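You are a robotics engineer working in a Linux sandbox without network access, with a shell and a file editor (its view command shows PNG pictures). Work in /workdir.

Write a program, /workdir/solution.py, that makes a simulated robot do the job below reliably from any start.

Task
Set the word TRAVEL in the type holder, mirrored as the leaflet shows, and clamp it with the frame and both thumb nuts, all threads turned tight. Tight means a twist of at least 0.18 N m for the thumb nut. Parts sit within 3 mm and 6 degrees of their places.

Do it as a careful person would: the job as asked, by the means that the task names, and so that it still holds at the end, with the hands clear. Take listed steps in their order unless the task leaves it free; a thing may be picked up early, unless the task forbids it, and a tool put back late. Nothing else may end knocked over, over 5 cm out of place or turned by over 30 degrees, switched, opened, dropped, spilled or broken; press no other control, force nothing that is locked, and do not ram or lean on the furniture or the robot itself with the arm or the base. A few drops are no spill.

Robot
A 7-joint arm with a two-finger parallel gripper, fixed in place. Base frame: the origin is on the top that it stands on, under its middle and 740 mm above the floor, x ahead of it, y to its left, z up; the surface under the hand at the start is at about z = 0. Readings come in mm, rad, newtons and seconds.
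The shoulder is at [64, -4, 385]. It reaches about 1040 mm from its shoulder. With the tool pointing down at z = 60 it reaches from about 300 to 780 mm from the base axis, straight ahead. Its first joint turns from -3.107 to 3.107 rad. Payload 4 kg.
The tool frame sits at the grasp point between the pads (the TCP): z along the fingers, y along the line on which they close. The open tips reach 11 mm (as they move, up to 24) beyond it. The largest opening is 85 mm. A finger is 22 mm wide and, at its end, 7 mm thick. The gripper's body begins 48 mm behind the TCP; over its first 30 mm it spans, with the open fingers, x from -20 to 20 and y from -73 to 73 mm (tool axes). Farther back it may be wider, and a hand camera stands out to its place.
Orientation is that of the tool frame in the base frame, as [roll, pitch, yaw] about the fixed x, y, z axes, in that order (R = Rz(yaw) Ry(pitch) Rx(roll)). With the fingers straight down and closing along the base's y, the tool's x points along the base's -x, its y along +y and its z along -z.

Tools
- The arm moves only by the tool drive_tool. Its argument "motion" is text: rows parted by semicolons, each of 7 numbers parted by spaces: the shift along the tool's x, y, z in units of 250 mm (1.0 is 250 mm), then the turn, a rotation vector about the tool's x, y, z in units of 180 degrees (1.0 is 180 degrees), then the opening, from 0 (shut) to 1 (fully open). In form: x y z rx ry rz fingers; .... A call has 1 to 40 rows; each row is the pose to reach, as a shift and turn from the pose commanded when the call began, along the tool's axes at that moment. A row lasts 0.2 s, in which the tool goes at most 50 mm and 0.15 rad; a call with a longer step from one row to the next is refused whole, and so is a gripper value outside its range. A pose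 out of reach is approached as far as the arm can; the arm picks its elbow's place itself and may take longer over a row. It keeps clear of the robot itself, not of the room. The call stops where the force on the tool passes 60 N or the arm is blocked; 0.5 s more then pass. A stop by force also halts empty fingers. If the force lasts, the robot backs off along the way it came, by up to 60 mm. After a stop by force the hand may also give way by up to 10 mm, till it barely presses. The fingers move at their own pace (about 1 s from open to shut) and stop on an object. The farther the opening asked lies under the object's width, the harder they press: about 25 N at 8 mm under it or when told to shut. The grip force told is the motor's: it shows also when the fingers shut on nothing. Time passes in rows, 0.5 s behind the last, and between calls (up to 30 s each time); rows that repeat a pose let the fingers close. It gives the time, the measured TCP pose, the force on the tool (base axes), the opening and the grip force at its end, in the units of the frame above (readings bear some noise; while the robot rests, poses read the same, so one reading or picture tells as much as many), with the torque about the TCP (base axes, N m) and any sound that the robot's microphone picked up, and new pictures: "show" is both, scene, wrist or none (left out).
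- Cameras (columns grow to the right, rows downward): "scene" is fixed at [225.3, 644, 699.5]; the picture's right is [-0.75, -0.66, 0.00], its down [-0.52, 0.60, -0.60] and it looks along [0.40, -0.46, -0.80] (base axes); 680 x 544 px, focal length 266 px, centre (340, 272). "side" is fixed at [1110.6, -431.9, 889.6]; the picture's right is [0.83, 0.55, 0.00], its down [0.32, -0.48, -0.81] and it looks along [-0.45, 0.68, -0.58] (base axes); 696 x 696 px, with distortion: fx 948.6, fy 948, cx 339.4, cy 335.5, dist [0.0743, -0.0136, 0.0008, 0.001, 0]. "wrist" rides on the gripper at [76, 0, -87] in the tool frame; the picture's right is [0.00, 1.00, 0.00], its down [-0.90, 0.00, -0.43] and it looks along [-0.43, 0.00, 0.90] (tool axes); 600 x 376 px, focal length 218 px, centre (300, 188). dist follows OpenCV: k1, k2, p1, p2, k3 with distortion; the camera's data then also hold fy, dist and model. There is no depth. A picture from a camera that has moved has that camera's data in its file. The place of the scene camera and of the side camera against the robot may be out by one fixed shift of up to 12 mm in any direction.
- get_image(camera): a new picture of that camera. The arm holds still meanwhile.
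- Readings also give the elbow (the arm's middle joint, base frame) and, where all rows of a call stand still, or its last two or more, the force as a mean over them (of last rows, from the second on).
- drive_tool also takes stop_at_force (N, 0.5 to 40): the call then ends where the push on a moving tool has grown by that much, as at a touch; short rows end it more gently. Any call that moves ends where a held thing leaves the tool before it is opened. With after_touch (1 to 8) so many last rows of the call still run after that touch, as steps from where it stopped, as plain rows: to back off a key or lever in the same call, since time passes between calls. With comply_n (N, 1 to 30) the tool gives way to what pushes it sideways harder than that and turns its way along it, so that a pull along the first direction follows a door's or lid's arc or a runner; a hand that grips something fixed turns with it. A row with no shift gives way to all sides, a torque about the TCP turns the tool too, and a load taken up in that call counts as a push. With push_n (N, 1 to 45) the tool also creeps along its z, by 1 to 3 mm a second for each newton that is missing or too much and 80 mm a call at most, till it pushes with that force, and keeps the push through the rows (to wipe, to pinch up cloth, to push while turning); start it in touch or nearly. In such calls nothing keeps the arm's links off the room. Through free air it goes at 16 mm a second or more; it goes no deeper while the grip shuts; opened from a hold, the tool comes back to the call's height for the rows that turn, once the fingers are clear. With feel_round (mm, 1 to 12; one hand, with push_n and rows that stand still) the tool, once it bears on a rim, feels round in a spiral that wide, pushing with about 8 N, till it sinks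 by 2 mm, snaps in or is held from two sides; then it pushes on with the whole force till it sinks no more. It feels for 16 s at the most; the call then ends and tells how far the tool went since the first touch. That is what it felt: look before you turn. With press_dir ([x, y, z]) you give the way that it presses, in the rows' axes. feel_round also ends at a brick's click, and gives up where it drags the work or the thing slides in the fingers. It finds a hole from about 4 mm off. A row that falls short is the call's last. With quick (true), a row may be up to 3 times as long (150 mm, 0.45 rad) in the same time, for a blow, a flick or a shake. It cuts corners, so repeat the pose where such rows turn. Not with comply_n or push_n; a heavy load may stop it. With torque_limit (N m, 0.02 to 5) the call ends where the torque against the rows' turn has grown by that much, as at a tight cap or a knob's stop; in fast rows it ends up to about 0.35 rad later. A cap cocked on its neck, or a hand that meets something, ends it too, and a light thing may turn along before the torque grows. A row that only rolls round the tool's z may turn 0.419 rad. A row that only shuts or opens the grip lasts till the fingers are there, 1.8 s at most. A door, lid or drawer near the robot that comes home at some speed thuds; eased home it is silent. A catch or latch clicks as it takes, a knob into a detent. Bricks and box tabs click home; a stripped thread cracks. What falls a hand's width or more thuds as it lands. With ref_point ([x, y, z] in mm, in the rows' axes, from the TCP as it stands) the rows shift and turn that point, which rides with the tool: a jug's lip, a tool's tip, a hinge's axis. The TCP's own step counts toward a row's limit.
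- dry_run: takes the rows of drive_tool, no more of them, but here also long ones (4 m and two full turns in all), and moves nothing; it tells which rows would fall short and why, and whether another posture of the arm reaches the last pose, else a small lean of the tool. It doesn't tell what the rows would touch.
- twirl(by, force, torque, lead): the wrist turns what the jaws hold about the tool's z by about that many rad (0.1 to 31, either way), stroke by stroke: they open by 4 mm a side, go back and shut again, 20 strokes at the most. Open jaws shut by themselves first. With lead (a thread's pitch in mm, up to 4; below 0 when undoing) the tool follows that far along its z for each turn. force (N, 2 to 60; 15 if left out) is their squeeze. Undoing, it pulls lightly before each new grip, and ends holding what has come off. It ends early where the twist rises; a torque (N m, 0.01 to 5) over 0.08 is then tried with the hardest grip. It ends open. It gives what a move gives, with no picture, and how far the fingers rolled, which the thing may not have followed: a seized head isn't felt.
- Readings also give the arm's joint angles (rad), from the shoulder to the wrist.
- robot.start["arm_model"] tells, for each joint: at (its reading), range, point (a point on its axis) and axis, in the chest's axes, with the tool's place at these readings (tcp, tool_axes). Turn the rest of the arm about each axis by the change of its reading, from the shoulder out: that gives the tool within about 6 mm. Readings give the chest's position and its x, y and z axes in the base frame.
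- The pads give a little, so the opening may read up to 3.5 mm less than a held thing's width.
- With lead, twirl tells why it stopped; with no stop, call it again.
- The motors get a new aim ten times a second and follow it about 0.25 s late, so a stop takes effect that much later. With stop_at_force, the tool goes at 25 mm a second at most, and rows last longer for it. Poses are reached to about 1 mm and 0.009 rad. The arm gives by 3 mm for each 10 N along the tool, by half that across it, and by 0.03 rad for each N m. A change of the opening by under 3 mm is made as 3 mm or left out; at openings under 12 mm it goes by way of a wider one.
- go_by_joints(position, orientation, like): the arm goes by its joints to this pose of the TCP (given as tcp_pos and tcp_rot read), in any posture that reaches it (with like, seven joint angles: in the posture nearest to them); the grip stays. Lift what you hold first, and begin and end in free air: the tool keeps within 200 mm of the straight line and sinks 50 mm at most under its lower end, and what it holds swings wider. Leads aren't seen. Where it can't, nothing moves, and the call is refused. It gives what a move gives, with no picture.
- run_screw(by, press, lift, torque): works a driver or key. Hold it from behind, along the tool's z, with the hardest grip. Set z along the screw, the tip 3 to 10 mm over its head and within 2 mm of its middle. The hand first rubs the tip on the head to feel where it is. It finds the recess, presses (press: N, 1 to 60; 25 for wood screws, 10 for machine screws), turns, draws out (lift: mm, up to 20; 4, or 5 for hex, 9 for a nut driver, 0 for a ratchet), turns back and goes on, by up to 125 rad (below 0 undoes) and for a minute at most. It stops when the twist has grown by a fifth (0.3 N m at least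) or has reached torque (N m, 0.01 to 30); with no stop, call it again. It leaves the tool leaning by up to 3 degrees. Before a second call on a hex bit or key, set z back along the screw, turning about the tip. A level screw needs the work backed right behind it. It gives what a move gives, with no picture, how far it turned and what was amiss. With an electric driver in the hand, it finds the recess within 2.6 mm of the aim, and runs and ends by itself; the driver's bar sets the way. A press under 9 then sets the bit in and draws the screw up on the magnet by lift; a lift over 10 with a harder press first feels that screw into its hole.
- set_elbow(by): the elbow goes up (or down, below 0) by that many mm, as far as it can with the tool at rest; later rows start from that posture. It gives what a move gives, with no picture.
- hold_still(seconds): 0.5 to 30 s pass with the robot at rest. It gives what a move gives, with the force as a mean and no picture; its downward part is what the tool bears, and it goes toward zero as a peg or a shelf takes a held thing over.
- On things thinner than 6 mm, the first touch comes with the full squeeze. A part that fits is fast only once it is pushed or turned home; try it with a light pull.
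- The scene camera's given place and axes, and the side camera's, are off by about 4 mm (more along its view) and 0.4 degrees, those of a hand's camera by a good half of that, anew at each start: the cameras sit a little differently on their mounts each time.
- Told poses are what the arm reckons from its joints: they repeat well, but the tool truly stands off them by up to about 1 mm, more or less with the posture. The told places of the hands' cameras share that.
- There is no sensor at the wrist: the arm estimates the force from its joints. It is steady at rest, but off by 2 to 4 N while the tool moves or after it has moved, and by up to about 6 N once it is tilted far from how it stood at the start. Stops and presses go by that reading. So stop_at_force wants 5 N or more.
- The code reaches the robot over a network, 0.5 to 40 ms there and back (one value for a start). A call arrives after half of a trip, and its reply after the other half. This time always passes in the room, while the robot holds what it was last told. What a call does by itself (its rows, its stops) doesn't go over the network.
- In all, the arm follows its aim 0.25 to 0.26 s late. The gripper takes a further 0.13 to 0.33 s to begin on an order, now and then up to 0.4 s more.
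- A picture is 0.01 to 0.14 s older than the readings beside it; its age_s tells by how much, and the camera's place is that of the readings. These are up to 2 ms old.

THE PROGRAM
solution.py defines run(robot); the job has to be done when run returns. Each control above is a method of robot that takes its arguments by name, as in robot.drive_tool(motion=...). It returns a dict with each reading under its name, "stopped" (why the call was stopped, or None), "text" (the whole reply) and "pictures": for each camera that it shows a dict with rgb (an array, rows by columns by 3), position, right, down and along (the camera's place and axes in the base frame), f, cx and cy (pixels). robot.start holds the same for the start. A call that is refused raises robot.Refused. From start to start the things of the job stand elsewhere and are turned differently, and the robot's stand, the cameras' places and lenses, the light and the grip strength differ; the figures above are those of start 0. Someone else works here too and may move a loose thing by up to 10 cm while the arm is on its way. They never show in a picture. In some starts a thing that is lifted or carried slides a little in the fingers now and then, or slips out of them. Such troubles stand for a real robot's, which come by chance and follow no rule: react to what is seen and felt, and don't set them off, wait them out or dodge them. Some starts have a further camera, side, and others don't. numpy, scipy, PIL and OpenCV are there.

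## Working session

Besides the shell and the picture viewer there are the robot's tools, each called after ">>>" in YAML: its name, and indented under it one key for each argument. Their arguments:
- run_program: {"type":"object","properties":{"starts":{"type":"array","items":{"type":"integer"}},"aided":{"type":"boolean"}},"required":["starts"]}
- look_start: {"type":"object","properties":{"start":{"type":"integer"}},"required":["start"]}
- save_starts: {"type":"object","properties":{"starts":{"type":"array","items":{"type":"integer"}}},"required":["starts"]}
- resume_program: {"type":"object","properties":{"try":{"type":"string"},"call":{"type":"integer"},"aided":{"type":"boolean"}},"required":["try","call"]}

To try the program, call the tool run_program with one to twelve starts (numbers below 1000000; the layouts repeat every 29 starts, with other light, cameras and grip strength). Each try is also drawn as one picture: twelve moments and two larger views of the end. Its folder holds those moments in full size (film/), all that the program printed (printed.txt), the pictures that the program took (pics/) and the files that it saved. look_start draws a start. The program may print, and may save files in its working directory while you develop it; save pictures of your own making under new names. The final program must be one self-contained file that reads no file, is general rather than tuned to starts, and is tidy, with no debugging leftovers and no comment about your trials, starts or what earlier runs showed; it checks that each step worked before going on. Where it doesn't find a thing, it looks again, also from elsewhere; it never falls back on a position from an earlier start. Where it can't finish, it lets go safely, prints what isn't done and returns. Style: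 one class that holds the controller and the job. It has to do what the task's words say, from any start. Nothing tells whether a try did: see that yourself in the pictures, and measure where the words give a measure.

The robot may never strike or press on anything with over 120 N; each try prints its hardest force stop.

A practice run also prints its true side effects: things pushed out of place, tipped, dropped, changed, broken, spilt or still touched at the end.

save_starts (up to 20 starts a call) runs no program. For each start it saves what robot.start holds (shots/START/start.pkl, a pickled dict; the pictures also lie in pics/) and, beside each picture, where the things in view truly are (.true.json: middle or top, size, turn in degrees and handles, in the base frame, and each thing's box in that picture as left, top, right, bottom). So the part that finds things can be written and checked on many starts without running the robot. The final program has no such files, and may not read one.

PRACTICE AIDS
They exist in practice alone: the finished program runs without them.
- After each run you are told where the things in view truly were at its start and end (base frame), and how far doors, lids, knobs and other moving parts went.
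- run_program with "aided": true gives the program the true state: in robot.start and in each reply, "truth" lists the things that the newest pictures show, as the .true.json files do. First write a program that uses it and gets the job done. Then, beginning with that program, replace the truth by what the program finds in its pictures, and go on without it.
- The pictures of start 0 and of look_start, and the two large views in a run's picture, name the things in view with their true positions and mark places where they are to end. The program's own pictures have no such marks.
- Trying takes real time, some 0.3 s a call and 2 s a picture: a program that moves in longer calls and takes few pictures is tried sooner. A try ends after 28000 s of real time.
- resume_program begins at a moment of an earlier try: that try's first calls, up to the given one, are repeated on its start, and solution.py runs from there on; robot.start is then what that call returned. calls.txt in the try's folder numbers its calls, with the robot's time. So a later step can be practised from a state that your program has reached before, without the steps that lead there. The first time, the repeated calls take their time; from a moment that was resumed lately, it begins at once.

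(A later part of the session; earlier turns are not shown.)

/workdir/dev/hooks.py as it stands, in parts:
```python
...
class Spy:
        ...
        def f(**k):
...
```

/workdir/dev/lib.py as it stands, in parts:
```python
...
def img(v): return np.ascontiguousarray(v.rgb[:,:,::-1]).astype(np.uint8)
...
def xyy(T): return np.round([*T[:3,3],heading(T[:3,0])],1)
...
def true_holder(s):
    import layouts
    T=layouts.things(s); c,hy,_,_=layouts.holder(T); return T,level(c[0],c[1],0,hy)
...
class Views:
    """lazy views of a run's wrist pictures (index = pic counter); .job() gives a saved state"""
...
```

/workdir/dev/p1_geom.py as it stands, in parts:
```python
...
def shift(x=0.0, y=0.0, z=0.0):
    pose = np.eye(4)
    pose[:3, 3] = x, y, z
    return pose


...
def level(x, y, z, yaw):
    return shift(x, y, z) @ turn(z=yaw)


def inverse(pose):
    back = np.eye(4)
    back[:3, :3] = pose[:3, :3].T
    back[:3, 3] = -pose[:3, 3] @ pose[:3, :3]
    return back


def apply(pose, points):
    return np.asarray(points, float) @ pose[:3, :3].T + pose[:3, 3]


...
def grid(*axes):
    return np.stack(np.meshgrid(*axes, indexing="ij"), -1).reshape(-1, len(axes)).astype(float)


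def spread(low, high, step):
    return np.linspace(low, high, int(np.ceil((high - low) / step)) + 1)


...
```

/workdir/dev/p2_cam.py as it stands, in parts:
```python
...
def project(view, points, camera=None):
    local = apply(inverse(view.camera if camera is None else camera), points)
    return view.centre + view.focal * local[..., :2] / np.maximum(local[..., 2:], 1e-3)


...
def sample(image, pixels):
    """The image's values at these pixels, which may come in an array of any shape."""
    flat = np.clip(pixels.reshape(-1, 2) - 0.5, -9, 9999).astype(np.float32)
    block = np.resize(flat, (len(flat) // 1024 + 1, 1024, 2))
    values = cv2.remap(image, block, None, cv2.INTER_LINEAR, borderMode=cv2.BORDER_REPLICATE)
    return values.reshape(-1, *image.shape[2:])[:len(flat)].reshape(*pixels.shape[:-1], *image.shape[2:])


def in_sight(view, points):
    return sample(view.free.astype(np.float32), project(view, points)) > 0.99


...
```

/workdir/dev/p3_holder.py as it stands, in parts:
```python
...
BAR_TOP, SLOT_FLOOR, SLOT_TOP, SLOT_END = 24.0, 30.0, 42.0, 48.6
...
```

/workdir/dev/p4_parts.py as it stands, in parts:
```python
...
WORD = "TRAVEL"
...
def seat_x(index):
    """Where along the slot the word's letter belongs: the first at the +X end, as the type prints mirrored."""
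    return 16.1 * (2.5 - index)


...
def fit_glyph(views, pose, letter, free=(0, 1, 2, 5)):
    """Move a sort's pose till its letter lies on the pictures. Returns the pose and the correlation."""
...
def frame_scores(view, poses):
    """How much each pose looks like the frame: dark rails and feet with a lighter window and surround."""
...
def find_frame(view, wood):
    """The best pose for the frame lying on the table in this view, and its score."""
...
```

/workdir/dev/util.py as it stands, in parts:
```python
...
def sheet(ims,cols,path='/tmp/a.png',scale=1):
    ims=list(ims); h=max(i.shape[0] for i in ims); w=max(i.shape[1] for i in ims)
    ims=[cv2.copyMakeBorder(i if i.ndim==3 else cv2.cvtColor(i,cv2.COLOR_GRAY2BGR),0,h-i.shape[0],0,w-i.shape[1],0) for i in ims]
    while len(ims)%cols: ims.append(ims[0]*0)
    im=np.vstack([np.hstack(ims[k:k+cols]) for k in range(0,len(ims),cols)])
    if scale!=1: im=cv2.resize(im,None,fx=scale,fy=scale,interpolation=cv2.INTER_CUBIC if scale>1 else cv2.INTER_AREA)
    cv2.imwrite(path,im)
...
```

```bash
cd /workdir; grep -n -v "^ *feel\|^ *-> [-0-9.]* tcp\|recognise_fallen\|<other \[2[89]\|examine \[\[7[679]" runs/026_start80/log.txt | cut -c1-260 | sed -n 12,215p; cat > /tmp/v.py <<'E'
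exec(open('/workdir/dev/lib.py').read())
V=Views('026_start80')
ims=[img(V[i]) for i in (9,10,11,12,13,14,15,18)]
sheet(ims,2)
E
python /tmp/v.py
```

```text
13:      -> [<other [229.6, 111.7, 0.0] -45.1>] 
14:      examine [[800.8, 241.3, 14.5]] t=68 call=39 pic=17
20:      examine [[722.9, 319.1, 14.5]] t=78 call=47 pic=21
248:    !! find: no T is to be found
249:  !! fetch: no T is to be found
250:!! set_sort: no T is to be found
251:recover [] t=416 call=351 pic=173
252:check_holder [] t=419 call=352 pic=173
253:-> None row [] frame None nuts [] tight set()
254:set_sort [] t=425 call=357 pic=175
255:  fetch [T, <(4, 4)>] t=425 call=357 pic=175
256:    find [T] t=425 call=357 pic=175
257:      examine [[519.3, -19.3, 14.5]] t=425 call=357 pic=175
258:      -> [<L [-96.3, 79.0, 0.0] -70.0>] 
259:      examine [[456.4, -103.1, 14.5]] t=430 call=361 pic=177
260:      -> [<E [-203.2, 60.2, 6.0] 33.1>] 
261:      examine [[366.6, -145.1, 14.5]] t=433 call=365 pic=179
262:      -> [<R [-295.1, 94.6, 0.0] -83.4>] 
263:      examine [[351.6, -225.9, 14.5]] t=437 call=369 pic=181
264:      -> [<T [-361.6, 51.4, 0.0] 159.2>] 
265:    -> <T [-361.6, 51.4, 0.0] 159.2> 
266:    pick [<T [-361.6, 51.4, 0.0] 159.2>, [353.1, -220.5, 33.8, 204.3, 0.0], 20, 32] t=439 call=373 pic=183
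269:  measure_held [] t=466 call=381 pic=183
270:  -> None grip [5.43, 0.0, 33.48] pitch -0.0 truth-est(tool) [-0.1, -0.5, -0.1] tilt 0
275:  release [] t=474 call=385 pic=184
276:  -> <T [40.6, -0.4, 34.2] -0.0> tcp(H) [34.9, 0.4, 97.7] F(H) [0.3, -1.7, 1.1] w 28.0 
277:check_holder [] t=477 call=387 pic=184
278:-> None row [<T [41.1, 0.9, 30.0] -0.0>] frame None nuts [] tight set()
279:set_sort [] t=486 call=392 pic=186
280:  fetch [R, <(4, 4)>] t=486 call=392 pic=186
281:    find [R] t=486 call=392 pic=186
282:      examine [[364.4, -145.3, 13.6]] t=486 call=392 pic=186
283:      -> [<R [-294.0, 94.5, 0.0] -83.5>] 
284:    -> <R [-294.0, 94.5, 0.0] -83.5> 
285:    pick [<R [-294.0, 94.5, 0.0] -83.5>, [361.0, -141.1, 33.8, -38.4, 0.0], 20, 32] t=490 call=397 pic=188
288:  measure_held [] t=508 call=406 pic=188
289:  -> None grip [6.28, -0.0, 34.07] pitch -0.0 truth-est(tool) [0.8, -0.2, -0.8] tilt 0
294:  release [] t=516 call=410 pic=189
295:  -> <R [24.4, -0.2, 33.2] -0.1> tcp(H) [17.8, 0.0, 98.1] F(H) [0.6, -0.0, 0.4] w 28.0 
296:check_holder [] t=519 call=412 pic=189
297:-> None row [] frame None nuts [] tight set()
298:set_sort [] t=529 call=421 pic=193
299:  fetch [T, <(4, 4)>] t=529 call=421 pic=193
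300:    find [T] t=529 call=421 pic=193
301:      examine [[668.2, 26.6, 43.6]] t=529 call=421 pic=193
302:      -> [<T [41.4, 0.9, 27.1] 0.1>] 
303:    -> <T [41.4, 0.9, 27.1] 0.1> 
304:    shift_part [<T [41.4, 0.9, 27.1] 0.1>, <(4, 4)>] t=532 call=425 pic=195
305:    !! shift_part: the hand can't get at the T
306:  !! fetch: the hand can't get at the T
307:!! set_sort: the hand can't get at the T
308:recover [] t=532 call=425 pic=195
309:check_holder [] t=532 call=425 pic=195
310:-> None row [<T [40.9, 0.8, 30.0] -0.1>, <R [24.5, 0.4, 30.0] 0.1>] frame None nuts [] tight set()
311:set_sort [] t=539 call=429 pic=197
312:  fetch [A, <(4, 4)>] t=539 call=429 pic=197
313:    find [A] t=539 call=429 pic=197
314:      examine [[645.1, -112.1, 14.5]] t=539 call=429 pic=197
315:      -> [<A [-71.0, -79.5, 0.0] 10.5>] 
316:    -> <A [-71.0, -79.5, 0.0] 10.5> 
317:    pick [<A [-71.0, -79.5, 0.0] 10.5>, [642.8, -114.1, 33.8, 55.6, 0.0], 20, 32] t=542 call=433 pic=199
320:  measure_held [] t=559 call=440 pic=199
321:  -> None grip [4.2, -0.0, 33.33] pitch 0.0 truth-est(tool) [-0.2, -0.4, 0.4] tilt 0
326:  release [] t=567 call=444 pic=200
327:  -> <A [8.7, -0.4, 33.8] 0.0> tcp(H) [4.8, 0.3, 98.1] F(H) [0.1, -0.4, -0.2] w 28.0 
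328:check_holder [] t=570 call=446 pic=200
329:-> None row [<T [40.8, -0.9, 30.0] -0.1>, <R [24.7, -1.3, 30.0] 0.1>, <A [8.5, -0.8, 30.0] -0.4>] frame None nuts [] tight set()
330:set_sort [] t=579 call=451 pic=202
331:  fetch [V, <(4, 4)>] t=579 call=451 pic=202
332:    find [V] t=579 call=451 pic=202
333:      examine [[749.9, -58.2, 14.5]] t=579 call=451 pic=202
334:      -> [<nut [37.9, -118.9, 0.0] -45.1>] 
335:      examine [[821.8, 4.7, 14.5]] t=583 call=455 pic=204
336:      -> [<nut [134.1, -124.8, 0.0] -45.1>] 
337:      examine [[845.7, 199.3, 14.5]] t=588 call=459 pic=206
343:      examine [[627.1, 226.3, 14.5]] t=597 call=467 pic=210
345:      -> [<other [151.3, 173.2, 0.0] -45.1>] 
346:      examine [[618.1, 310.1, 14.5]] t=605 call=472 pic=212
347:      -> [<spot [166.1, 243.1, 0.0] -45.1>] 
348:      examine [[585.1, 286.1, 14.5]] t=610 call=476 pic=214
349:      -> [] 
350:      examine [[510.3, -121.1, 14.5]] t=613 call=480 pic=216
351:      -> [<F [-175.6, 7.9, 6.0] 2.2>] 
352:      examine [[591.2, -196.0, 14.5]] t=619 call=486 pic=218
353:      -> [<K [-170.5, -104.0, 6.0] 2.2>] 
354:      examine [[393.5, -279.8, 14.5]] t=622 call=490 pic=220
355:      -> [<V [-371.6, -21.2, 0.0] 126.9>] 
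356:    -> <V [-371.6, -21.2, 0.0] 126.9> 
357:    pick [<V [-371.6, -21.2, 0.0] 126.9>, [397.8, -281.9, 33.8, -8.0, 0.0], 20, 32] t=625 call=494 pic=222
360:  measure_held [] t=649 call=501 pic=222
361:  -> None grip [-6.42, 0.0, 33.48] pitch -0.0 truth-est(tool) [0.4, 0.6, 0.2] tilt 0
366:  release [] t=657 call=505 pic=223
367:  -> <V [-6.6, -0.1, 34.4] 0.1> tcp(H) [-13.0, 0.4, 97.7] F(H) [1.0, 0.6, 0.8] w 28.0 
368:check_holder [] t=660 call=507 pic=223
369:-> None row [<T [41.0, 0.7, 30.0] -0.1>, <R [25.1, 0.2, 30.0] 0.3>, <A [9.2, 0.8, 30.0] 0.0>, <V [-7.3, 0.3, 30.0] -0.1>] frame None nuts [] tight set()
370:set_sort [] t=667 call=512 pic=225
371:  fetch [E, <(4, 4)>] t=667 call=512 pic=225
372:    find [E] t=667 call=512 pic=225
373:      examine [[453.7, -104.5, 19.6]] t=667 call=512 pic=225
374:      -> [<E [-202.4, 60.4, 6.0] 33.1>] 
375:    -> <E [-202.4, 60.4, 6.0] 33.1> 
376:    pick [<E [-202.4, 60.4, 6.0] 33.1>, [453.0, -109.2, 39.8, 78.2, 0.0], 20, 32] t=671 call=516 pic=227
379:  measure_held [] t=690 call=522 pic=227
380:  -> None grip [4.35, -0.0, 33.18] pitch 0.0 truth-est(tool) [-0.5, -0.7, 0.8] tilt 0
385:  release [] t=698 call=526 pic=228
386:  -> <E [-22.7, -0.3, 34.5] 0.0> tcp(H) [-27.1, -0.2, 98.0] F(H) [0.4, 0.5, 1.0] w 28.0 
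387:check_holder [] t=700 call=528 pic=228
388:-> None row [<T [40.7, -1.0, 30.0] -0.1>, <R [24.7, -1.4, 30.0] -0.0>, <A [8.8, -0.9, 30.0] 0.2>, <V [-7.1, -1.2, 30.0] -0.1>, <E [-23.5, -0.9, 30.0] 0.3>] frame None nuts [] tight set()
389:set_sort [] t=708 call=533 pic=230
390:  fetch [L, <(4, 4)>] t=708 call=533 pic=230
391:    find [L] t=708 call=533 pic=230
392:      examine [[515.9, -15.5, 13.6]] t=708 call=533 pic=230
393:      -> [<L [-95.9, 77.5, 0.0] -70.3>] 
394:    -> <L [-95.9, 77.5, 0.0] -70.3> 
395:    pick [<L [-95.9, 77.5, 0.0] -70.3>, [512.2, -14.0, 33.8, -25.3, 0.0], 20, 32] t=712 call=537 pic=232
398:  measure_held [] t=734 call=544 pic=232
399:  -> None grip [4.8, 0.0, 33.7] pitch -0.0 truth-est(tool) [-0.1, -0.8, -0.2] tilt 0
406:  release [] t=745 call=550 pic=233
407:  -> <L [-39.3, -0.1, 34.2] -0.1> tcp(H) [-44.0, 0.3, 98.3] F(H) [-0.1, 1.1, 0.1] w 28.0 
408:check_holder [] t=747 call=552 pic=233
409:-> None row [<T [40.9, -0.6, 30.0] 0.1>, <R [24.9, -1.1, 30.0] 0.2>, <A [9.0, -0.5, 30.0] -0.1>, <V [-6.9, -0.9, 30.0] 0.0>, <E [-22.8, -0.6, 30.0] -0.1>, <L [-39.1, -1.0, 30.0] 0.8>] frame None nuts [] tight set()
410:lay_frame [] t=758 call=561 pic=237
411:  fetch [frame, <(4, 4)>] t=758 call=561 pic=237
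412:    find [frame] t=758 call=561 pic=237
413:      survey [] t=758 call=561 pic=237
414:      -> None <spot [-517.9, 93.4, 0.0] -45.1>0.11 <spot [-520.1, 61.7, 0.0] -45.1>0.17 <spot [-386.5, 186.5, 0.0] -45.1>0.12 <spot [-418.4, 120.9, 0.0] -45.1>0.27 <F [-175.6, 7.9, 6.0] 2.2> <spot [162.0, 276.9, 0.0] -45.1>0.20 <spot [157.7, 230.4, 0.0] -4
415:      examine_frame [<frame [30.8, 55.8, 0.0] -161.1>] t=785 call=577 pic=244
416:      -> [] 
417:      survey [] t=792 call=582 pic=246
418:      -> None <spot [-418.4, 120.9, 0.0] -45.1>0.26 <F [-175.6, 7.9, 6.0] 2.2> <spot [162.0, 276.9, 0.0] -45.1>0.20 <spot [155.6, 228.2, 0.0] -45.1>0.30 <K [-170.5, -104.0, 6.0] 2.2> <spot [274.3, 338.2, 0.0] -45.1>0.19 <spot [-253.6, -222.4, 0.0] -45.1>0.
419:      survey [] t=813 call=597 pic=253
420:      -> None <spot [-418.4, 120.9, 0.0] -45.1>0.27 <spot [-175.0, 8.4, 0.0] -45.1>0.40 <spot [162.0, 276.9, 0.0] -45.1>0.20 <spot [157.7, 230.4, 0.0] -45.1>0.31 <spot [-168.7, -103.9, 0.0] -45.1>0.44 <spot [149.2, 171.1, 0.0] -45.1>0.35 <spot [295.5, 317.
421:      examine_frame [<frame [19.4, 87.3, 0.0] 46.9>] t=833 call=612 pic=260
422:      -> [] 
423:    !! find: no frame is to be found
424:  !! fetch: no frame is to be found
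425:!! lay_frame: no frame is to be found
426:recover [] t=840 call=617 pic=262
427:check_holder [] t=840 call=617 pic=262
428:-> None row [<T [40.9, 1.0, 30.0] -0.0>, <R [25.0, 0.5, 30.0] 0.2>, <A [9.1, 1.0, 30.0] 0.1>, <V [-6.8, 0.6, 30.0] 0.1>, <E [-22.7, 1.0, 30.0] -0.3>, <L [-39.1, 0.6, 30.0] 0.7>] frame None nuts [] tight set()
429:lay_frame [] t=844 call=621 pic=264
430:  fetch [frame, <(4, 4)>] t=844 call=621 pic=264
431:    find [frame] t=844 call=621 pic=264
432:      survey [] t=844 call=621 pic=264
433:      -> None <spot [-520.1, 57.4, 0.0] -45.1>0.18 <spot [-386.5, 190.7, 0.0] -45.1>0.13 <spot [-418.4, 120.9, 0.0] -45.1>0.26 <spot [-175.0, 8.4, 0.0] -45.1>0.40 <spot [162.0, 281.2, 0.0] -45.1>0.19 <spot [157.7, 230.4, 0.0] -45.1>0.29 <spot [-170.8, -101
434:      examine_frame [<frame [30.7, 54.8, 0.0] -162.4>] t=866 call=638 pic=271
435:      -> [] 
436:      survey [] t=873 call=643 pic=273
437:      -> None <spot [-416.3, 118.7, 0.0] -45.1>0.26 <spot [-175.0, 8.4, 0.0] -45.1>0.40 <spot [162.0, 276.9, 0.0] -45.1>0.20 <spot [155.6, 228.2, 0.0] -45.1>0.30 <spot [-168.7, -103.9, 0.0] -45.1>0.45 <spot [274.3, 338.2, 0.0] -45.1>0.21 <spot [-259.9, -22
438:      examine_frame [<frame [49.8, 105.8, 0.0] -47.9>] t=894 call=658 pic=280
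439:      -> [] 
440:      survey [] t=904 call=662 pic=282
441:      -> None <spot [-515.8, 74.4, 0.0] -45.1>0.14 <spot [-418.4, 120.9, 0.0] -45.1>0.26 <spot [-175.0, 8.4, 0.0] -45.1>0.39 <spot [162.0, 276.9, 0.0] -45.1>0.20 <spot [157.7, 230.4, 0.0] -45.1>0.30 <spot [-168.7, -103.9, 0.0] -45.1>0.43 <spot [149.2, 171.
442:      examine_frame [<frame [5.4, 89.8, 0.0] 70.7>] t=929 call=679 pic=289
443:      -> [] 
444:    !! find: no frame is to be found
445:  !! fetch: no frame is to be found
446:!! lay_frame: no frame is to be found
447:recover [] t=937 call=684 pic=291
448:check_holder [] t=937 call=684 pic=291
449:-> None row [<T [41.0, 0.9, 30.0] 0.0>, <R [25.1, 0.5, 30.0] 0.4>, <A [9.3, 1.0, 30.0] -0.1>, <V [-6.7, 0.5, 30.0] 0.2>, <E [-22.6, 1.0, 30.0] -0.0>, <L [-39.0, 0.5, 30.0] 0.5>] frame None nuts [] tight set()
450:lay_frame [] t=942 call=688 pic=293
451:  fetch [frame, <(4, 4)>] t=942 call=688 pic=293
452:    find [frame] t=942 call=688 pic=293
453:      survey [] t=942 call=688 pic=293
454:      -> None <spot [-520.1, 61.7, 0.0] -45.1>0.16 <spot [-386.5, 186.5, 0.0] -45.1>0.13 <spot [-418.4, 120.9, 0.0] -45.1>0.28 <spot [-175.0, 8.4, 0.0] -45.1>0.40 <spot [162.0, 276.9, 0.0] -45.1>0.20 <spot [-170.8, -101.7, 0.0] -45.1>0.42 <spot [159.8, 228
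455:      examine_frame [<frame [29.4, 54.7, 0.0] -162.4>] t=965 call=705 pic=300
456:      -> [] 
457:      survey [] t=972 call=710 pic=302
458:      -> None <spot [-528.5, 74.4, 0.0] -45.1>0.15 <spot [-418.4, 120.9, 0.0] -45.1>0.26 <spot [-175.0, 8.4, 0.0] -45.1>0.41 <spot [162.0, 281.2, 0.0] -45.1>0.19 <spot [153.5, 230.4, 0.0] -45.1>0.29 <spot [-168.7, -103.9, 0.0] -45.1>0.44 <spot [274.3, 338.
459:      examine_frame [<frame [14.0, 90.6, 0.0] 70.1>] t=992 call=725 pic=309
460:      -> [] 
461:      survey [] t=998 call=729 pic=311
462:      -> None <spot [-515.8, 70.1, 0.0] -45.1>0.15 <spot [-418.4, 120.9, 0.0] -45.1>0.28 <spot [-175.0, 8.4, 0.0] -45.1>0.39 <spot [162.0, 276.9, 0.0] -45.1>0.20 <spot [157.7, 230.4, 0.0] -45.1>0.30 <spot [-168.7, -103.9, 0.0] -45.1>0.43 <spot [274.3, 334.
463:      examine_frame [<frame [5.4, 89.2, 0.0] 70.7>] t=1021 call=746 pic=318
464:      -> [] 
465:    !! find: no frame is to be found
466:  !! fetch: no frame is to be found
467:!! lay_frame: no frame is to be found
468:recover [] t=1029 call=751 pic=320
469:check_holder [] t=1029 call=751 pic=320
470:-> None row [<T [41.1, 0.8, 30.0] -0.1>, <R [25.1, 0.4, 30.0] 0.5>, <A [9.3, 0.9, 30.0] -0.1>, <V [-6.7, 0.5, 30.0] -0.1>, <E [-22.6, 0.9, 30.0] 0.2>, <L [-39.0, 0.5, 30.0] 0.9>] frame None nuts [] tight set()
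471:lay_frame [] t=1035 call=755 pic=322
472:  fetch [frame, <(4, 4)>] t=1035 call=755 pic=322
473:    find [frame] t=1035 call=755 pic=322
474:      survey [] t=1035 call=755 pic=322
475:      -> None <spot [-520.1, 61.7, 0.0] -45.1>0.16 <spot [-388.7, 188.6, 0.0] -45.1>0.12 <spot [-418.4, 120.9, 0.0] -45.1>0.27 <spot [-175.0, 8.4, 0.0] -45.1>0.40 <spot [162.0, 276.9, 0.0] -45.1>0.20 <spot [157.7, 230.4, 0.0] -45.1>0.29 <spot [-170.8, -101
476:      examine_frame [<frame [30.7, 53.9, 0.0] -163.1>] t=1057 call=772 pic=329
477:      -> [] 
478:      survey [] t=1064 call=777 pic=331
479:      -> None <spot [-528.5, 74.4, 0.0] -45.1>0.15 <spot [-418.4, 120.9, 0.0] -45.1>0.27 <spot [-175.0, 8.4, 0.0] -45.1>0.40 <spot [162.0, 281.2, 0.0] -45.1>0.19 <spot [155.6, 228.2, 0.0] -45.1>0.31 <spot [-168.7, -103.9, 0.0] -45.1>0.44 <spot [276.4, 336.
480:      survey [] t=1085 call=792 pic=338
481:      -> None <spot [-515.8, 70.1, 0.0] -45.1>0.15 <spot [-418.4, 120.9, 0.0] -45.1>0.27 <spot [-175.0, 8.4, 0.0] -45.1>0.40 <spot [162.0, 276.9, 0.0] -45.1>0.20 <spot [157.7, 230.4, 0.0] -45.1>0.30 <spot [-168.7, -103.9, 0.0] -45.1>0.42 <spot [149.2, 171.
482:      examine_frame [<frame [7.9, 89.0, 0.0] 72.1>] t=1106 call=807 pic=345
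483:      -> [] 
484:    !! find: no frame is to be found
485:  !! fetch: no frame is to be found
486:!! lay_frame: no frame is to be found
487:recover [] t=1114 call=812 pic=347
488:check_holder [] t=1114 call=812 pic=347
489:-> None row [] frame None nuts [] tight set()
490:set_sort [] t=1122 call=820 pic=351
491:  fetch [T, <(4, 4)>] t=1122 call=820 pic=351
492:    find [T] t=1122 call=820 pic=351
```

View /tmp/a.png

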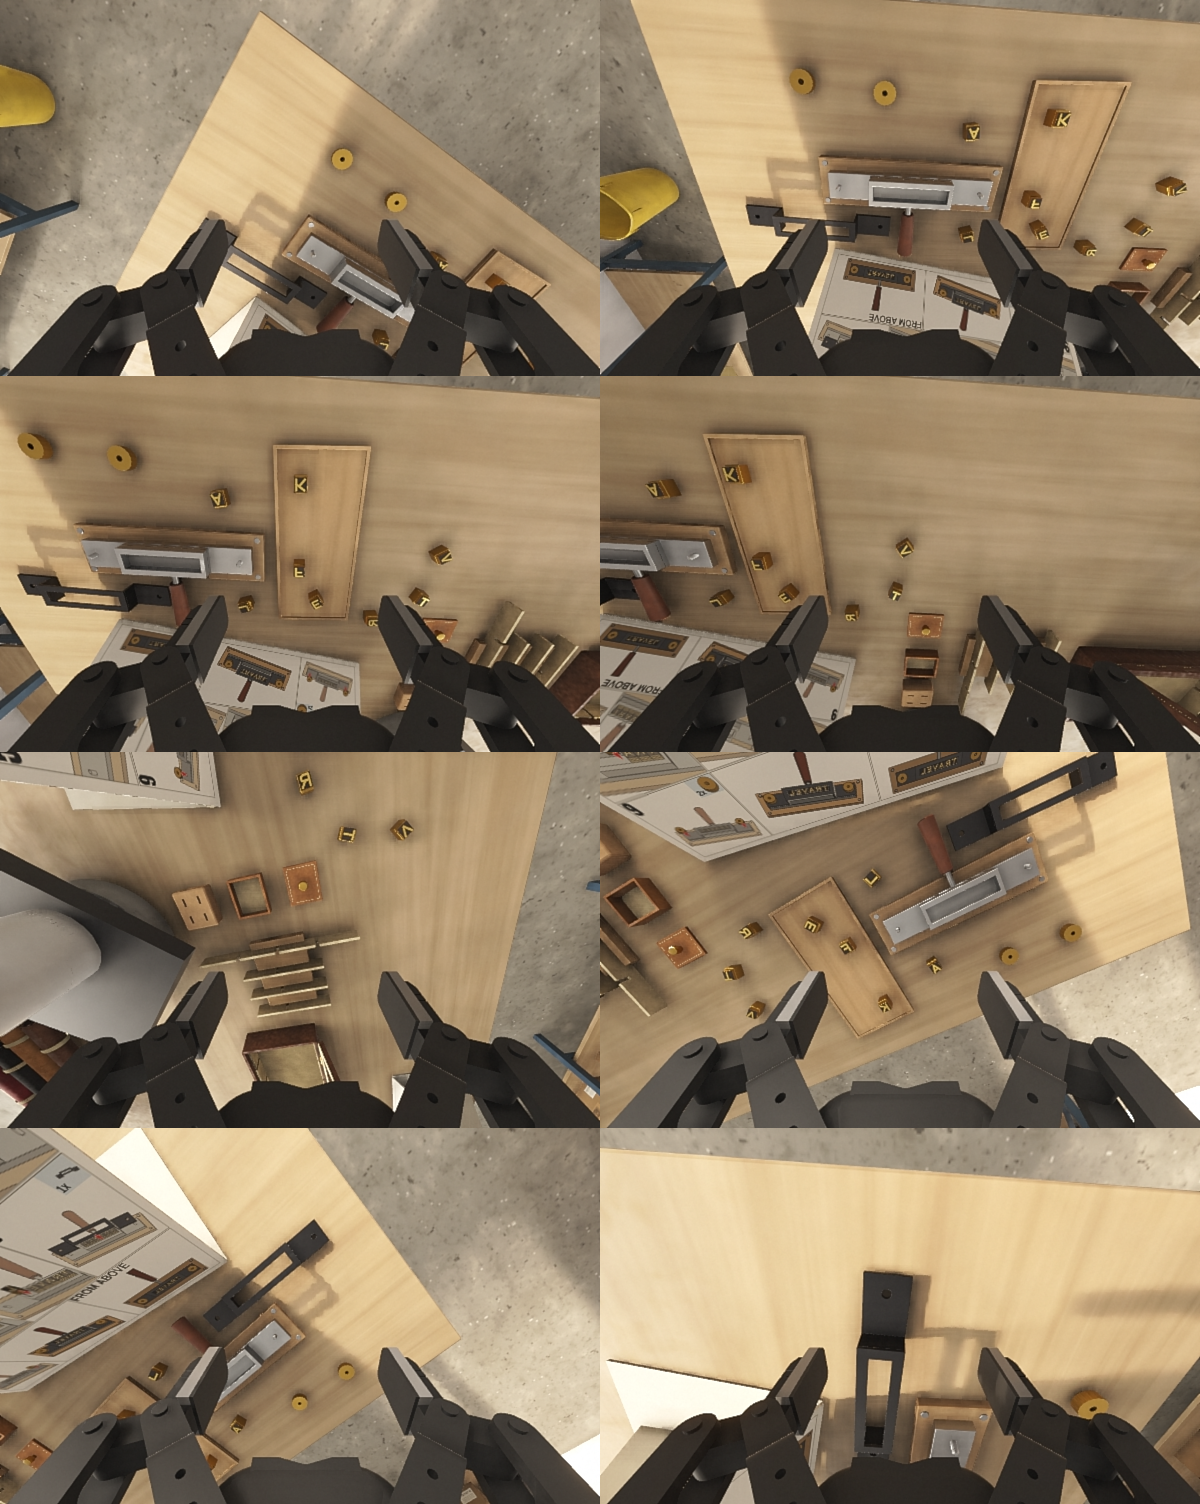

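```bash
cd /workdir; sed -n '488,$p' runs/026_start80/log.txt | cut -c1-220; cat > /tmp/v.py <<'E'
exec(open('/workdir/dev/lib.py').read())
V=Views('026_start80'); J=V.st; H=J.holder
T,TH=true_holder(80); print('holder err',xyy(inverse(TH)@H))
fr=level(684,143,0,43)
for i in range(238,245):
    v=V[i]; p,s=find_frame(v,J.wood)
    poses=np.array([684,143,43.])+grid(spread(-6,6,1),spread(-6,6,1),spread(-3,3,1))
    sc=frame_scores(v,poses)
    pts=apply(fr,grid([-35,0,35],[-13.5,13.5],[26]))
    print(i,None if p is None else xyy(p),round(s,2),'true',sc.max().round(2),in_sight(v,pts).mean().round(1),(sample(v.colour,project(v,pts))-J.wood).round(2).tolist())
for a,b in ((190,191),(192,193),(348,349),(350,351),(236,237),(234,235)):
    vs=[V[a],V[b]]
    out=[]
    for k,l in enumerate(WORD):
        seat=H@shift(seat_x(k),0,SLOT_FLOOR)
        pose,score=max((fit_glyph(vs,seat@shift(x),l) for x in (0,-2.5,-5)),key=lambda f:f[1])
        out.append(f"{l}{xyy(inverse(seat)@pose)}{score:.2f}")
    print(a,*out)
E
python /tmp/v.py
```

```text
check_holder [] t=1114 call=812 pic=347
-> None row [] frame None nuts [] tight set()
set_sort [] t=1122 call=820 pic=351
  fetch [T, <(4, 4)>] t=1122 call=820 pic=351
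    find [T] t=1122 call=820 pic=351
      examine [[668.2, 26.5, 43.6]] t=1122 call=820 pic=351
      -> [<T [41.3, 0.7, 30.0] -0.2>] 
    -> <T [41.3, 0.7, 30.0] -0.2> 
    pick [<T [41.3, 0.7, 30.0] -0.2>, [664.6, 22.7, 67.5, 44.9, 0.0], 20, 32] t=1126 call=824 pic=353
      feel [[0, 0, -32.00]] t=1134 call=826 pic=353
      -> -0.60 tcp(H) [36.0, 1.4, 66.9] F(H) [0.8, -0.3, 2.1] w 31.6 
  measure_held [] t=1140 call=830 pic=353
  -> None grip [4.73, -0.0, 37.03] pitch 0.0 truth-est(tool) [-0.2, -0.7, -0.2] tilt 0
  feel [[0, 0, -29.10]] t=1142 call=832 pic=354
  -> 20.90 tcp(H) [31.5, -0.5, 88.7] F(H) [0.4, 0.9, -0.4] w 20.0 stopped in row 10: the force on the tool
  measure_held [] t=1146 call=835 pic=354
  -> None grip [4.89, -0.0, 37.12] pitch 0.0 truth-est(tool) [-0.4, 0.1, 0.3] tilt 0
  feel [[0, 0, -29.22]] t=1147 call=837 pic=355
  -> 19.10 tcp(H) [31.0, 1.2, 86.9] F(H) [0.9, 1.1, 0.1] w 20.0 stopped in row 12: the force on the tool
  measure_held [] t=1152 call=840 pic=355
  -> None grip [4.7, -0.0, 37.02] pitch 0.0 truth-est(tool) [-0.1, -0.5, 0.0] tilt 0
  feel [[0, 0, -29.09]] t=1152 call=842 pic=356
  -> 19.00 tcp(H) [31.3, -1.7, 86.8] F(H) [0.8, 0.1, 2.3] w 20.0 stopped in row 11: the force on the tool
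  measure_held [] t=1157 call=845 pic=356
  -> None grip [4.78, -0.0, 37.06] pitch 0.0 truth-est(tool) [-0.0, -0.8, 0.1] tilt 0
  feel [[0, 0, -29.18]] t=1158 call=847 pic=357
  -> 18.80 tcp(H) [30.9, 1.7, 86.6] F(H) [1.1, 2.3, 2.4] w 20.0 stopped in row 11: the force on the tool
  measure_held [] t=1162 call=849 pic=357
  -> None grip [4.73, -0.0, 37.03] pitch 0.0 truth-est(tool) [-0.0, 0.3, 0.3] tilt 1
  feel [[0, 0, -29.25]] t=1162 call=851 pic=358
  -> 18.40 tcp(H) [30.6, -2.5, 86.2] F(H) [0.6, 0.7, 0.7] w 20.0 stopped in row 13: the force on the tool
!! set_sort: the T doesn't go into the slot
recover [] t=1166 call=853 pic=358
  set_down [[664.6, 22.7, 67.5, 44.9, 0.0]] t=1168 call=854 pic=358
    feel [[0, 0, -38.00]] t=1169 call=855 pic=358
    -> 19.10 tcp(H) [36.5, 0.7, 82.6] F(H) [1.0, 0.3, 1.1] w 20.0 stopped in row 17: the force on the tool
  !! set_down: something is in the way of the T
!! recover: something is in the way of the T
recover [] t=1173 call=856 pic=358
  set_down [[664.6, 22.7, 67.5, 44.9, 0.0]] t=1174 call=857 pic=358
    feel [[0, 0, -38.00]] t=1175 call=858 pic=358
    -> 19.00 tcp(H) [36.3, 0.2, 82.5] F(H) [1.8, 1.3, 3.1] w 20.0 stopped in row 16: the force on the tool
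  !! set_down: something is in the way of the T
!! recover: something is in the way of the T
recover [] t=1179 call=859 pic=358
  set_down [[664.6, 22.7, 67.5, 44.9, 0.0]] t=1180 call=860 pic=358
    feel [[0, 0, -38.00]] t=1181 call=861 pic=358
    -> 19.00 tcp(H) [36.2, 0.5, 82.5] F(H) [1.6, 1.1, 0.3] w 20.0 stopped in row 17: the force on the tool
  !! set_down: something is in the way of the T
!! recover: something is in the way of the T
feel [[0, 0, -50.44]] t=1185 call=862 pic=358
-> 49.94 tcp(H) [36.3, 0.5, 82.0] F(H) [2.6, -0.4, 1.3] w 20.0 stopped in row 5: the force on the tool 
release [] t=1186 call=863 pic=358
-> <T [41.1, 0.6, 45.0] 0.0> tcp(H) [35.3, 0.8, 111.5] F(H) [0.6, 0.4, 2.2] w 28.4 
holder err [-503.2 -184.8    0.   -44.9]
238 [874.1 437.9   0.  -56. ] 0.22 true 0.0 0.5 [[-0.11999999731779099, -0.23000000417232513, -0.8199999928474426], [-0.07999999821186066, -0.17000000178813934, -0.800000011920929], [-0.09000000357627869, -0.18000000715255737, -0.41999998688697815], [-0.09000000357627869, -0.12999999523162842, -0.1899999976158142], [-0.10000000149011612, -0.1899999976158142, -0.23000000417232513], [-0.09000000357627869, -0.14000000059604645, -0.03999999910593033]]
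239 [ 622.1   58.1    0.  -116. ] 0.65 true 0.0 0.7 [[-0.11999999731779099, -0.25, -0.7699999809265137], [-0.10000000149011612, -0.1899999976158142, -0.7599999904632568], [-0.10000000149011612, -0.20999999344348907, -0.46000000834465027], [-0.07999999821186066, -0.15000000596046448, -0.3400000035762787], [-0.11999999731779099, -0.1899999976158142, -0.8299999833106995], [-0.09000000357627869, -0.14000000059604645, -0.7799999713897705]]
240 [ 706.7  130.9    0.  -122.3] 0.27 true 0.0 0.5 [[-0.10000000149011612, -0.1899999976158142, -0.7900000214576721], [-0.05000000074505806, -0.07999999821186066, -0.7799999713897705], [-0.09000000357627869, -0.17000000178813934, -0.7200000286102295], [-0.05000000074505806, -0.10999999940395355, -0.6299999952316284], [-0.12999999523162842, -0.23000000417232513, -0.7200000286102295], [-0.05000000074505806, -0.10000000149011612, -0.5899999737739563]]
241 [627.3  42.7   0.  -93.1] 0.31 true 0.0 0.0 [[-0.09000000357627869, -0.1899999976158142, -0.7599999904632568], [-0.07999999821186066, -0.09000000357627869, -0.6100000143051147], [-0.11999999731779099, -0.20999999344348907, -0.7400000095367432], [-0.10999999940395355, -0.18000000715255737, -0.7200000286102295], [-0.10999999940395355, -0.1899999976158142, -0.7400000095367432], [-0.11999999731779099, -0.20999999344348907, -0.7099999785423279]]
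242 [ 601.9   51.6    0.  -112.3] 0.35 true 0.0 0.0 [[-0.09000000357627869, -0.20999999344348907, -0.8799999952316284], [-0.09000000357627869, -0.20999999344348907, -0.8899999856948853], [-0.05000000074505806, -0.15000000596046448, -0.7799999713897705], [-0.03999999910593033, -0.10000000149011612, -0.8199999928474426], [-0.019999999552965164, -0.07999999821186066, -0.47999998927116394], [-0.019999999552965164, -0.019999999552965164, -0.4099999964237213]]
243 [609.9  76.7   0.  -77.4] 0.52 true 0.47 1.0 [[-0.14000000059604645, -0.23999999463558197, -0.8600000143051147], [-0.14000000059604645, -0.25, -0.8799999952316284], [-0.12999999523162842, -0.25, -0.8199999928474426], [-0.12999999523162842, -0.2199999988079071, -0.7300000190734863], [-0.11999999731779099, -0.25, -0.8299999833106995], [-0.11999999731779099, -0.23999999463558197, -0.6899999976158142]]
244 [597.8 103.6   0.   11.9] 0.39 true 0.25 1.0 [[-0.14000000059604645, -0.23999999463558197, -0.75], [-0.12999999523162842, -0.23000000417232513, -0.7799999713897705], [-0.11999999731779099, -0.2199999988079071, -0.7300000190734863], [-0.10999999940395355, -0.18000000715255737, -0.699999988079071], [-0.11999999731779099, -0.20000000298023224, -0.7400000095367432], [-0.10000000149011612, -0.1899999976158142, -0.6899999976158142]]
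190 T[ 2.   1.2 -2.9  0.1]0.95 R[ 1.2  0.8 -2.3  0.5]0.95 A[ -3.    1.8 -11.7 -10.3]0.37 V[-5.7 -0.3 -8.3 -1.6]0.17 E[-12.2  -0.   -3.7  -8.9]0.18 L[-1.   2.1 -7.7  0.2]0.29
192 T[ 1.7  1.1 -2.9 -0. ]0.97 R[ 1.1  0.7 -2.4  0.3]0.96 A[ -2.3   1.5 -11.5 -12.6]0.39 V[-9.8  0.1 -9.6 -1.2]0.14 E[-12.3  -0.8  -2.9 -11. ]0.13 L[-1.4  1.8 -6.5 -3. ]0.25
348 T[ 1.9  1.2 -2.7  0.1]0.96 R[ 1.6  0.6 -2.2  0.7]0.96 A[ 1.5  1.1 -2.1 -0.1]0.98 V[ 1.4  0.6 -2.1  0.2]0.98 E[ 1.4  1.  -1.5 -0. ]0.97 L[ 0.8  0.5 -2.   0.5]0.96
350 T[ 2.   0.9 -3.5 -0.1]0.96 R[ 1.7  0.4 -2.9  0.6]0.96 A[ 1.6  0.9 -3.2  0.2]0.97 V[ 1.5  0.4 -2.9  0.1]0.98 E[ 1.4  0.9 -2.8 -0.6]0.97 L[ 0.7  0.4 -2.9  1. ]0.96
236 T[ 0.7 -0.7 -0.4  0.2]0.98 R[ 0.7 -1.1 -0.2  0.2]0.97 A[ 0.9 -0.6 -0.7 -0. ]0.98 V[ 0.9 -1.1 -1.2 -0. ]0.97 E[ 1.2 -0.7 -0.5 -0. ]0.97 L[ 0.6 -1.2 -1.7  1. ]0.94
234 T[ 0.8 -1.  -1.5  0.1]0.97 R[ 0.8 -1.5 -1.5  0.4]0.97 A[ 0.7 -0.9 -1.8  0.1]0.98 V[ 0.6 -1.5 -1.9  0.1]0.99 E[ 0.6 -1.1 -2.   0.2]0.98 L[-0.2 -1.7 -2.9  0.9]0.96
```

```bash
cd /workdir; cat dev/p3_holder.py dev/p1_geom.py dev/p5_leaflet.py
```

```text
# ---------------------------------------------------------------- the holder

BAR_TOP, SLOT_FLOOR, SLOT_TOP, SLOT_END = 24.0, 30.0, 42.0, 48.6
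STUD_X, STUD_TOP, NUT_SEAT = 95.0, 35.7, 29.0
BOARD_TOP = 6.0
HOLDER = SimpleNamespace(
    edges=outline(rectangle(109.5, 18.5, 24), rectangle(53.5, 17.6, 42), rectangle(49.2, 10.65, 42),
                  *[circle(1.9, 35.8, 8, x) for x in (-STUD_X, STUD_X)],
                  *[circle(3.3, 14.4, 12, x, y) for x in (-116, 116) for y in (-28, 28)]),
    boxes=[box(125, 37, (0, 12)), box(109.5, 18.5, (12, 24)), box(53.5, 17.6, (24, 42)),
           box(11, (43, 121), (9, 31)), box(5, (18, 43), (14, 24))]
    + [box((x - 3, x + 3), 3, (24, STUD_TOP)) for x in (-STUD_X, STUD_X)])
HOLDER.cloud = skin([np.array([[*low[:2], high[2]], high]) for low, high in HOLDER.boxes], 5)


def holder_scores(view, poses):
    """How much each pose looks like the holder: a red handle square to a grey bar, with wood around both."""
    handle = [probe(view, poses, grid([-4, 4], ys, [28])) for ys in ([54, 66], [84, 100])]
    beside = [probe(view, poses, grid([x], [60, 80, 100], [10])) for x in (-30, 30)]
    bar = [probe(view, poses, grid(xs, [-9, 9], [z])) for xs, z in (([-102, -85], 24), ([-40, 0, 40], 42), ([85, 102], 24))]
    around = [probe(view, poses, points) for points in (
        grid([-100, -70], [-32, 32], [12]), grid([70, 100], [-32, 32], [12]), grid([-121, 121], [-9, 9], [12]))]
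    redness = np.min(handle, 0)[:, 0] - np.max(beside, 0)[:, 0]
    greyness = np.min(around, 0)[:, 1] - np.max(bar, 0)[:, 1]
    return np.nan_to_num(np.sqrt(np.maximum(redness / 0.3, 0) * np.maximum(greyness / 0.3, 0)))


def find_holder(view):
    """The best pose for the holder in this view, and its score."""
    redness = view.colour[..., 0]
    red = (redness > np.median(redness[view.free]) + 0.15) & view.free & (view.colour[..., 2] > 3.3)
    spots = ground(view, np.argwhere(red)[:, ::-1] + 0.5, 28)[:, :2]
    spots = np.unique(np.rint(spots[np.linalg.norm(spots, axis=1) < 1000] / 8) * 8, axis=0)[:2500]
    if not len(spots):
        return None, 0.0
    yaws = np.arange(0, 360, 4.0)
    back = placed(grid([0], [0], yaws), [(0, -80, 0)])[:, 0, :2]
    poses = np.column_stack([(spots[:, None] + back).reshape(-1, 2), np.tile(yaws, len(spots))])
    poses = poses[holder_scores(view, poses).argmax()] + grid(spread(-8, 8, 2), spread(-8, 8, 2), spread(-4, 4, 1))
    scores = holder_scores(view, poses)
    x, y, yaw = poses[scores >= 0.9 * scores.max()].mean(0)
    return level(x, y, 0, yaw), scores.max()
"""Set TRAVEL in the type holder, lay the clamp frame over it and tighten both thumb nuts.

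Lengths are in mm and angles in degrees. A pose is a 4 x 4 matrix in the robot's base frame.
The holder's own axes are X along the slot and Y toward the handle. A sort's own axes are
X across the letter, Y toward the letter's top and Z from its foot to its face.
"""
from collections import Counter
from functools import lru_cache, partial
from itertools import product
from types import SimpleNamespace

import cv2
import numpy as np
from scipy.optimize import least_squares
from scipy.spatial import cKDTree
from scipy.spatial.transform import Rotation


# ---------------------------------------------------------------- geometry

def shift(x=0.0, y=0.0, z=0.0):
    pose = np.eye(4)
    pose[:3, 3] = x, y, z
    return pose


def turn(x=0.0, y=0.0, z=0.0):
    pose = np.eye(4)
    pose[:3, :3] = cv2.Rodrigues(np.radians([x, y, z]))[0]
    return pose


def level(x, y, z, yaw):
    return shift(x, y, z) @ turn(z=yaw)


def inverse(pose):
    back = np.eye(4)
    back[:3, :3] = pose[:3, :3].T
    back[:3, 3] = -pose[:3, 3] @ pose[:3, :3]
    return back


def apply(pose, points):
    return np.asarray(points, float) @ pose[:3, :3].T + pose[:3, 3]


def rotation_of(pose):
    return Rotation.from_matrix(pose[:3, :3]).as_rotvec(degrees=True)


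def heading(vector):
    return np.degrees(np.arctan2(vector[1], vector[0]))


def wrap(angle):
    return (angle + 180) % 360 - 180


def apart(a, b):
    """Level distance between the origins of two poses."""
    return np.linalg.norm(a[:2, 3] - b[:2, 3])


def box(x, y, z):
    """A box as its two corners; a single number stands for a span on both sides of zero."""
    return np.array([(-span, span) if np.isscalar(span) else span for span in (x, y, z)], float).T


def grid(*axes):
    return np.stack(np.meshgrid(*axes, indexing="ij"), -1).reshape(-1, len(axes)).astype(float)


def spread(low, high, step):
    return np.linspace(low, high, int(np.ceil((high - low) / step)) + 1)


def ring(radius, z, count=24, x=0.0, y=0.0):
    angle = np.arange(count) * 2 * np.pi / count
    return np.stack([x + radius * np.cos(angle), y + radius * np.sin(angle), np.full(count, z)], 1)


def box_distance(points, boxes):
    """Signed distance from each point to the nearest of the boxes."""
    boxes = np.asarray(boxes)
    out = np.maximum(boxes[:, 0] - points[:, None], points[:, None] - boxes[:, 1])
    return (np.linalg.norm(np.maximum(out, 0), axis=2) + np.minimum(out.max(2), 0)).min(1)


def ray_entry(eye, points, corners):
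    """The share of the way from the eye to each point at which it enters the box; infinite where it doesn't."""
    a, b = (corners[:, None] - eye) / (points - eye + 1e-9)
    enter, leave = np.minimum(a, b).max(1), np.maximum(a, b).min(1)
    return np.where((enter < leave) & (leave > 0) & (enter < 1), enter, np.inf)


def hidden(eye, points, boxes):
    """Which points have one of the boxes between them and the eye."""
    return np.any([np.isfinite(ray_entry(eye, points, corners + [[0.4], [-0.4]])) for corners in boxes], 0)


def outline(*loops, step=2.5):
    """Points along closed polygons, each with its tangent, as rows of six numbers."""
    rows = []
    for loop in loops:
        loop = np.asarray(loop, float)
        for a, b in zip(loop, np.roll(loop, -1, 0)):
            length = np.linalg.norm(b - a)
            count = max(1, int(length / step))
            rows += [[*(a + (b - a) * (k + 0.5) / count), *((b - a) / length)] for k in range(count)]
    return np.array(rows)


def rectangle(x, y, z):
    (x0, y0, _), (x1, y1, _) = box(x, y, z)
    return [(x0, y0, z), (x1, y0, z), (x1, y1, z), (x0, y1, z)]


def circle(radius, z, count=12, x=0.0, y=0.0):
    """A polygon whose sides touch the circle at their middles."""
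    return ring(radius / np.cos(np.pi / count), z, count, x, y)


def skin(boxes, step):
    """Points all over the faces of the boxes."""
    clouds = [grid(*[spread(low, high, step) for low, high in corners.T]) for corners in boxes]
    return np.vstack([points[(points[:, None] == corners).any((1, 2))] for points, corners in zip(clouds, boxes)])


# ---------------------------------------------------------------- the leaflet

# Its own axes start at the middle of its front edge: X along that edge, Y toward its back.
LEAFLET_HALF, LEAFLET_HEIGHT, LEAFLET_RIDGE, LEAFLET_DEPTH = 210.0, 265.0, 146.0, 193.0


def on_leaflet(xs, shares):
    """Points of the leaflet's face, by their place along it and their share of its height."""
    return grid(xs, shares) @ [[1, 0, 0], [0, LEAFLET_RIDGE, LEAFLET_HEIGHT]]


LEAFLET = SimpleNamespace(edges=outline(on_leaflet([-LEAFLET_HALF, LEAFLET_HALF], [0.005, 1])[[0, 1, 3, 2]], step=8),
                          boxes=[box(1, (50, 51), (0, 1))])
LEAFLET.cloud = np.vstack([
    outline(rectangle(LEAFLET_HALF + 5, (LEAFLET_RIDGE * share - 6, LEAFLET_DEPTH - 40 * share), LEAFLET_HEIGHT * share),
            step=10)[:, :3] for share in spread(0, 1.02, 0.035)])


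def leaflet_scores(view, poses):
    """How much whiter it is inside the leaflet than outside: at its two corners, its sides and along its front."""
    low, along = [0.03, 0.08, 0.14, 0.2], np.arange(0, 81, 20)
    pairs = [(on_leaflet(side * (190 - along), [0.02]), on_leaflet(side * (222 + along / 2), [0.02])) for side in (-1, 1)]
    pairs += [(on_leaflet([side * 204], low), on_leaflet([side * 219], low)) for side in (-1, 1)]
    pairs += [(on_leaflet(x + along, [0.02]), grid(x + along, [-9], [0])) for x in (-190, -90, 10, 110)]
    return np.array([(probe(view, poses, outside) - probe(view, poses, inside)) @ [1, 1, -0.2] for inside, outside in pairs])


def find_leaflet(views, holder):
    """The best pose for the leaflet standing behind the holder's handle, and its score. A corner has to show."""
    near = grid(spread(-240, 160, 10), spread(90, 290, 5), spread(-24, 24, 2))
    poses = np.column_stack([apply(holder, near * [1, 1, 0])[:, :2], near[:, 2] + heading(holder[:3, 0])])
    for _ in range(2):
        parts = np.array([leaflet_scores(view, poses) for view in views])
        seen = np.isfinite(parts).any(0)
        parts = np.where(seen, np.nansum(parts, 0) / np.maximum(np.isfinite(parts).sum(0), 1), np.inf).clip(max=0.35)
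        scores = (parts.min(0) + (parts * seen).mean(0)) / 2 * (seen[:2] & seen[2:4]).any(0) * (seen[4:].sum(0) > 2)
        best = poses[scores.argmax()]
        poses = best + grid(spread(-12, 12, 2), spread(-8, 8, 2), spread(-3, 3, 1))
    return level(best[0], best[1], 0, best[2]), scores.max()


def behind_leaflet(leaflet, eye, points):
    """Which points lie under the leaflet or have it between them and the eye."""
    eye, points = apply(inverse(leaflet), eye), apply(inverse(leaflet), points)
    normals = np.array([[1, 0, 0], [-1, 0, 0], [0, -1, LEAFLET_RIDGE / LEAFLET_HEIGHT],
                        [0, 1, (LEAFLET_DEPTH - LEAFLET_RIDGE) / LEAFLET_HEIGHT]])
    slopes = (points - eye) @ normals.T + 1e-9
    cuts = (np.array([LEAFLET_HALF, LEAFLET_HALF, 0, LEAFLET_DEPTH]) + 6 - normals @ eye) / slopes
    return np.where(slopes < 0, cuts, 0).max(1) < np.where(slopes > 0, cuts, 1).min(1).clip(max=1)
```

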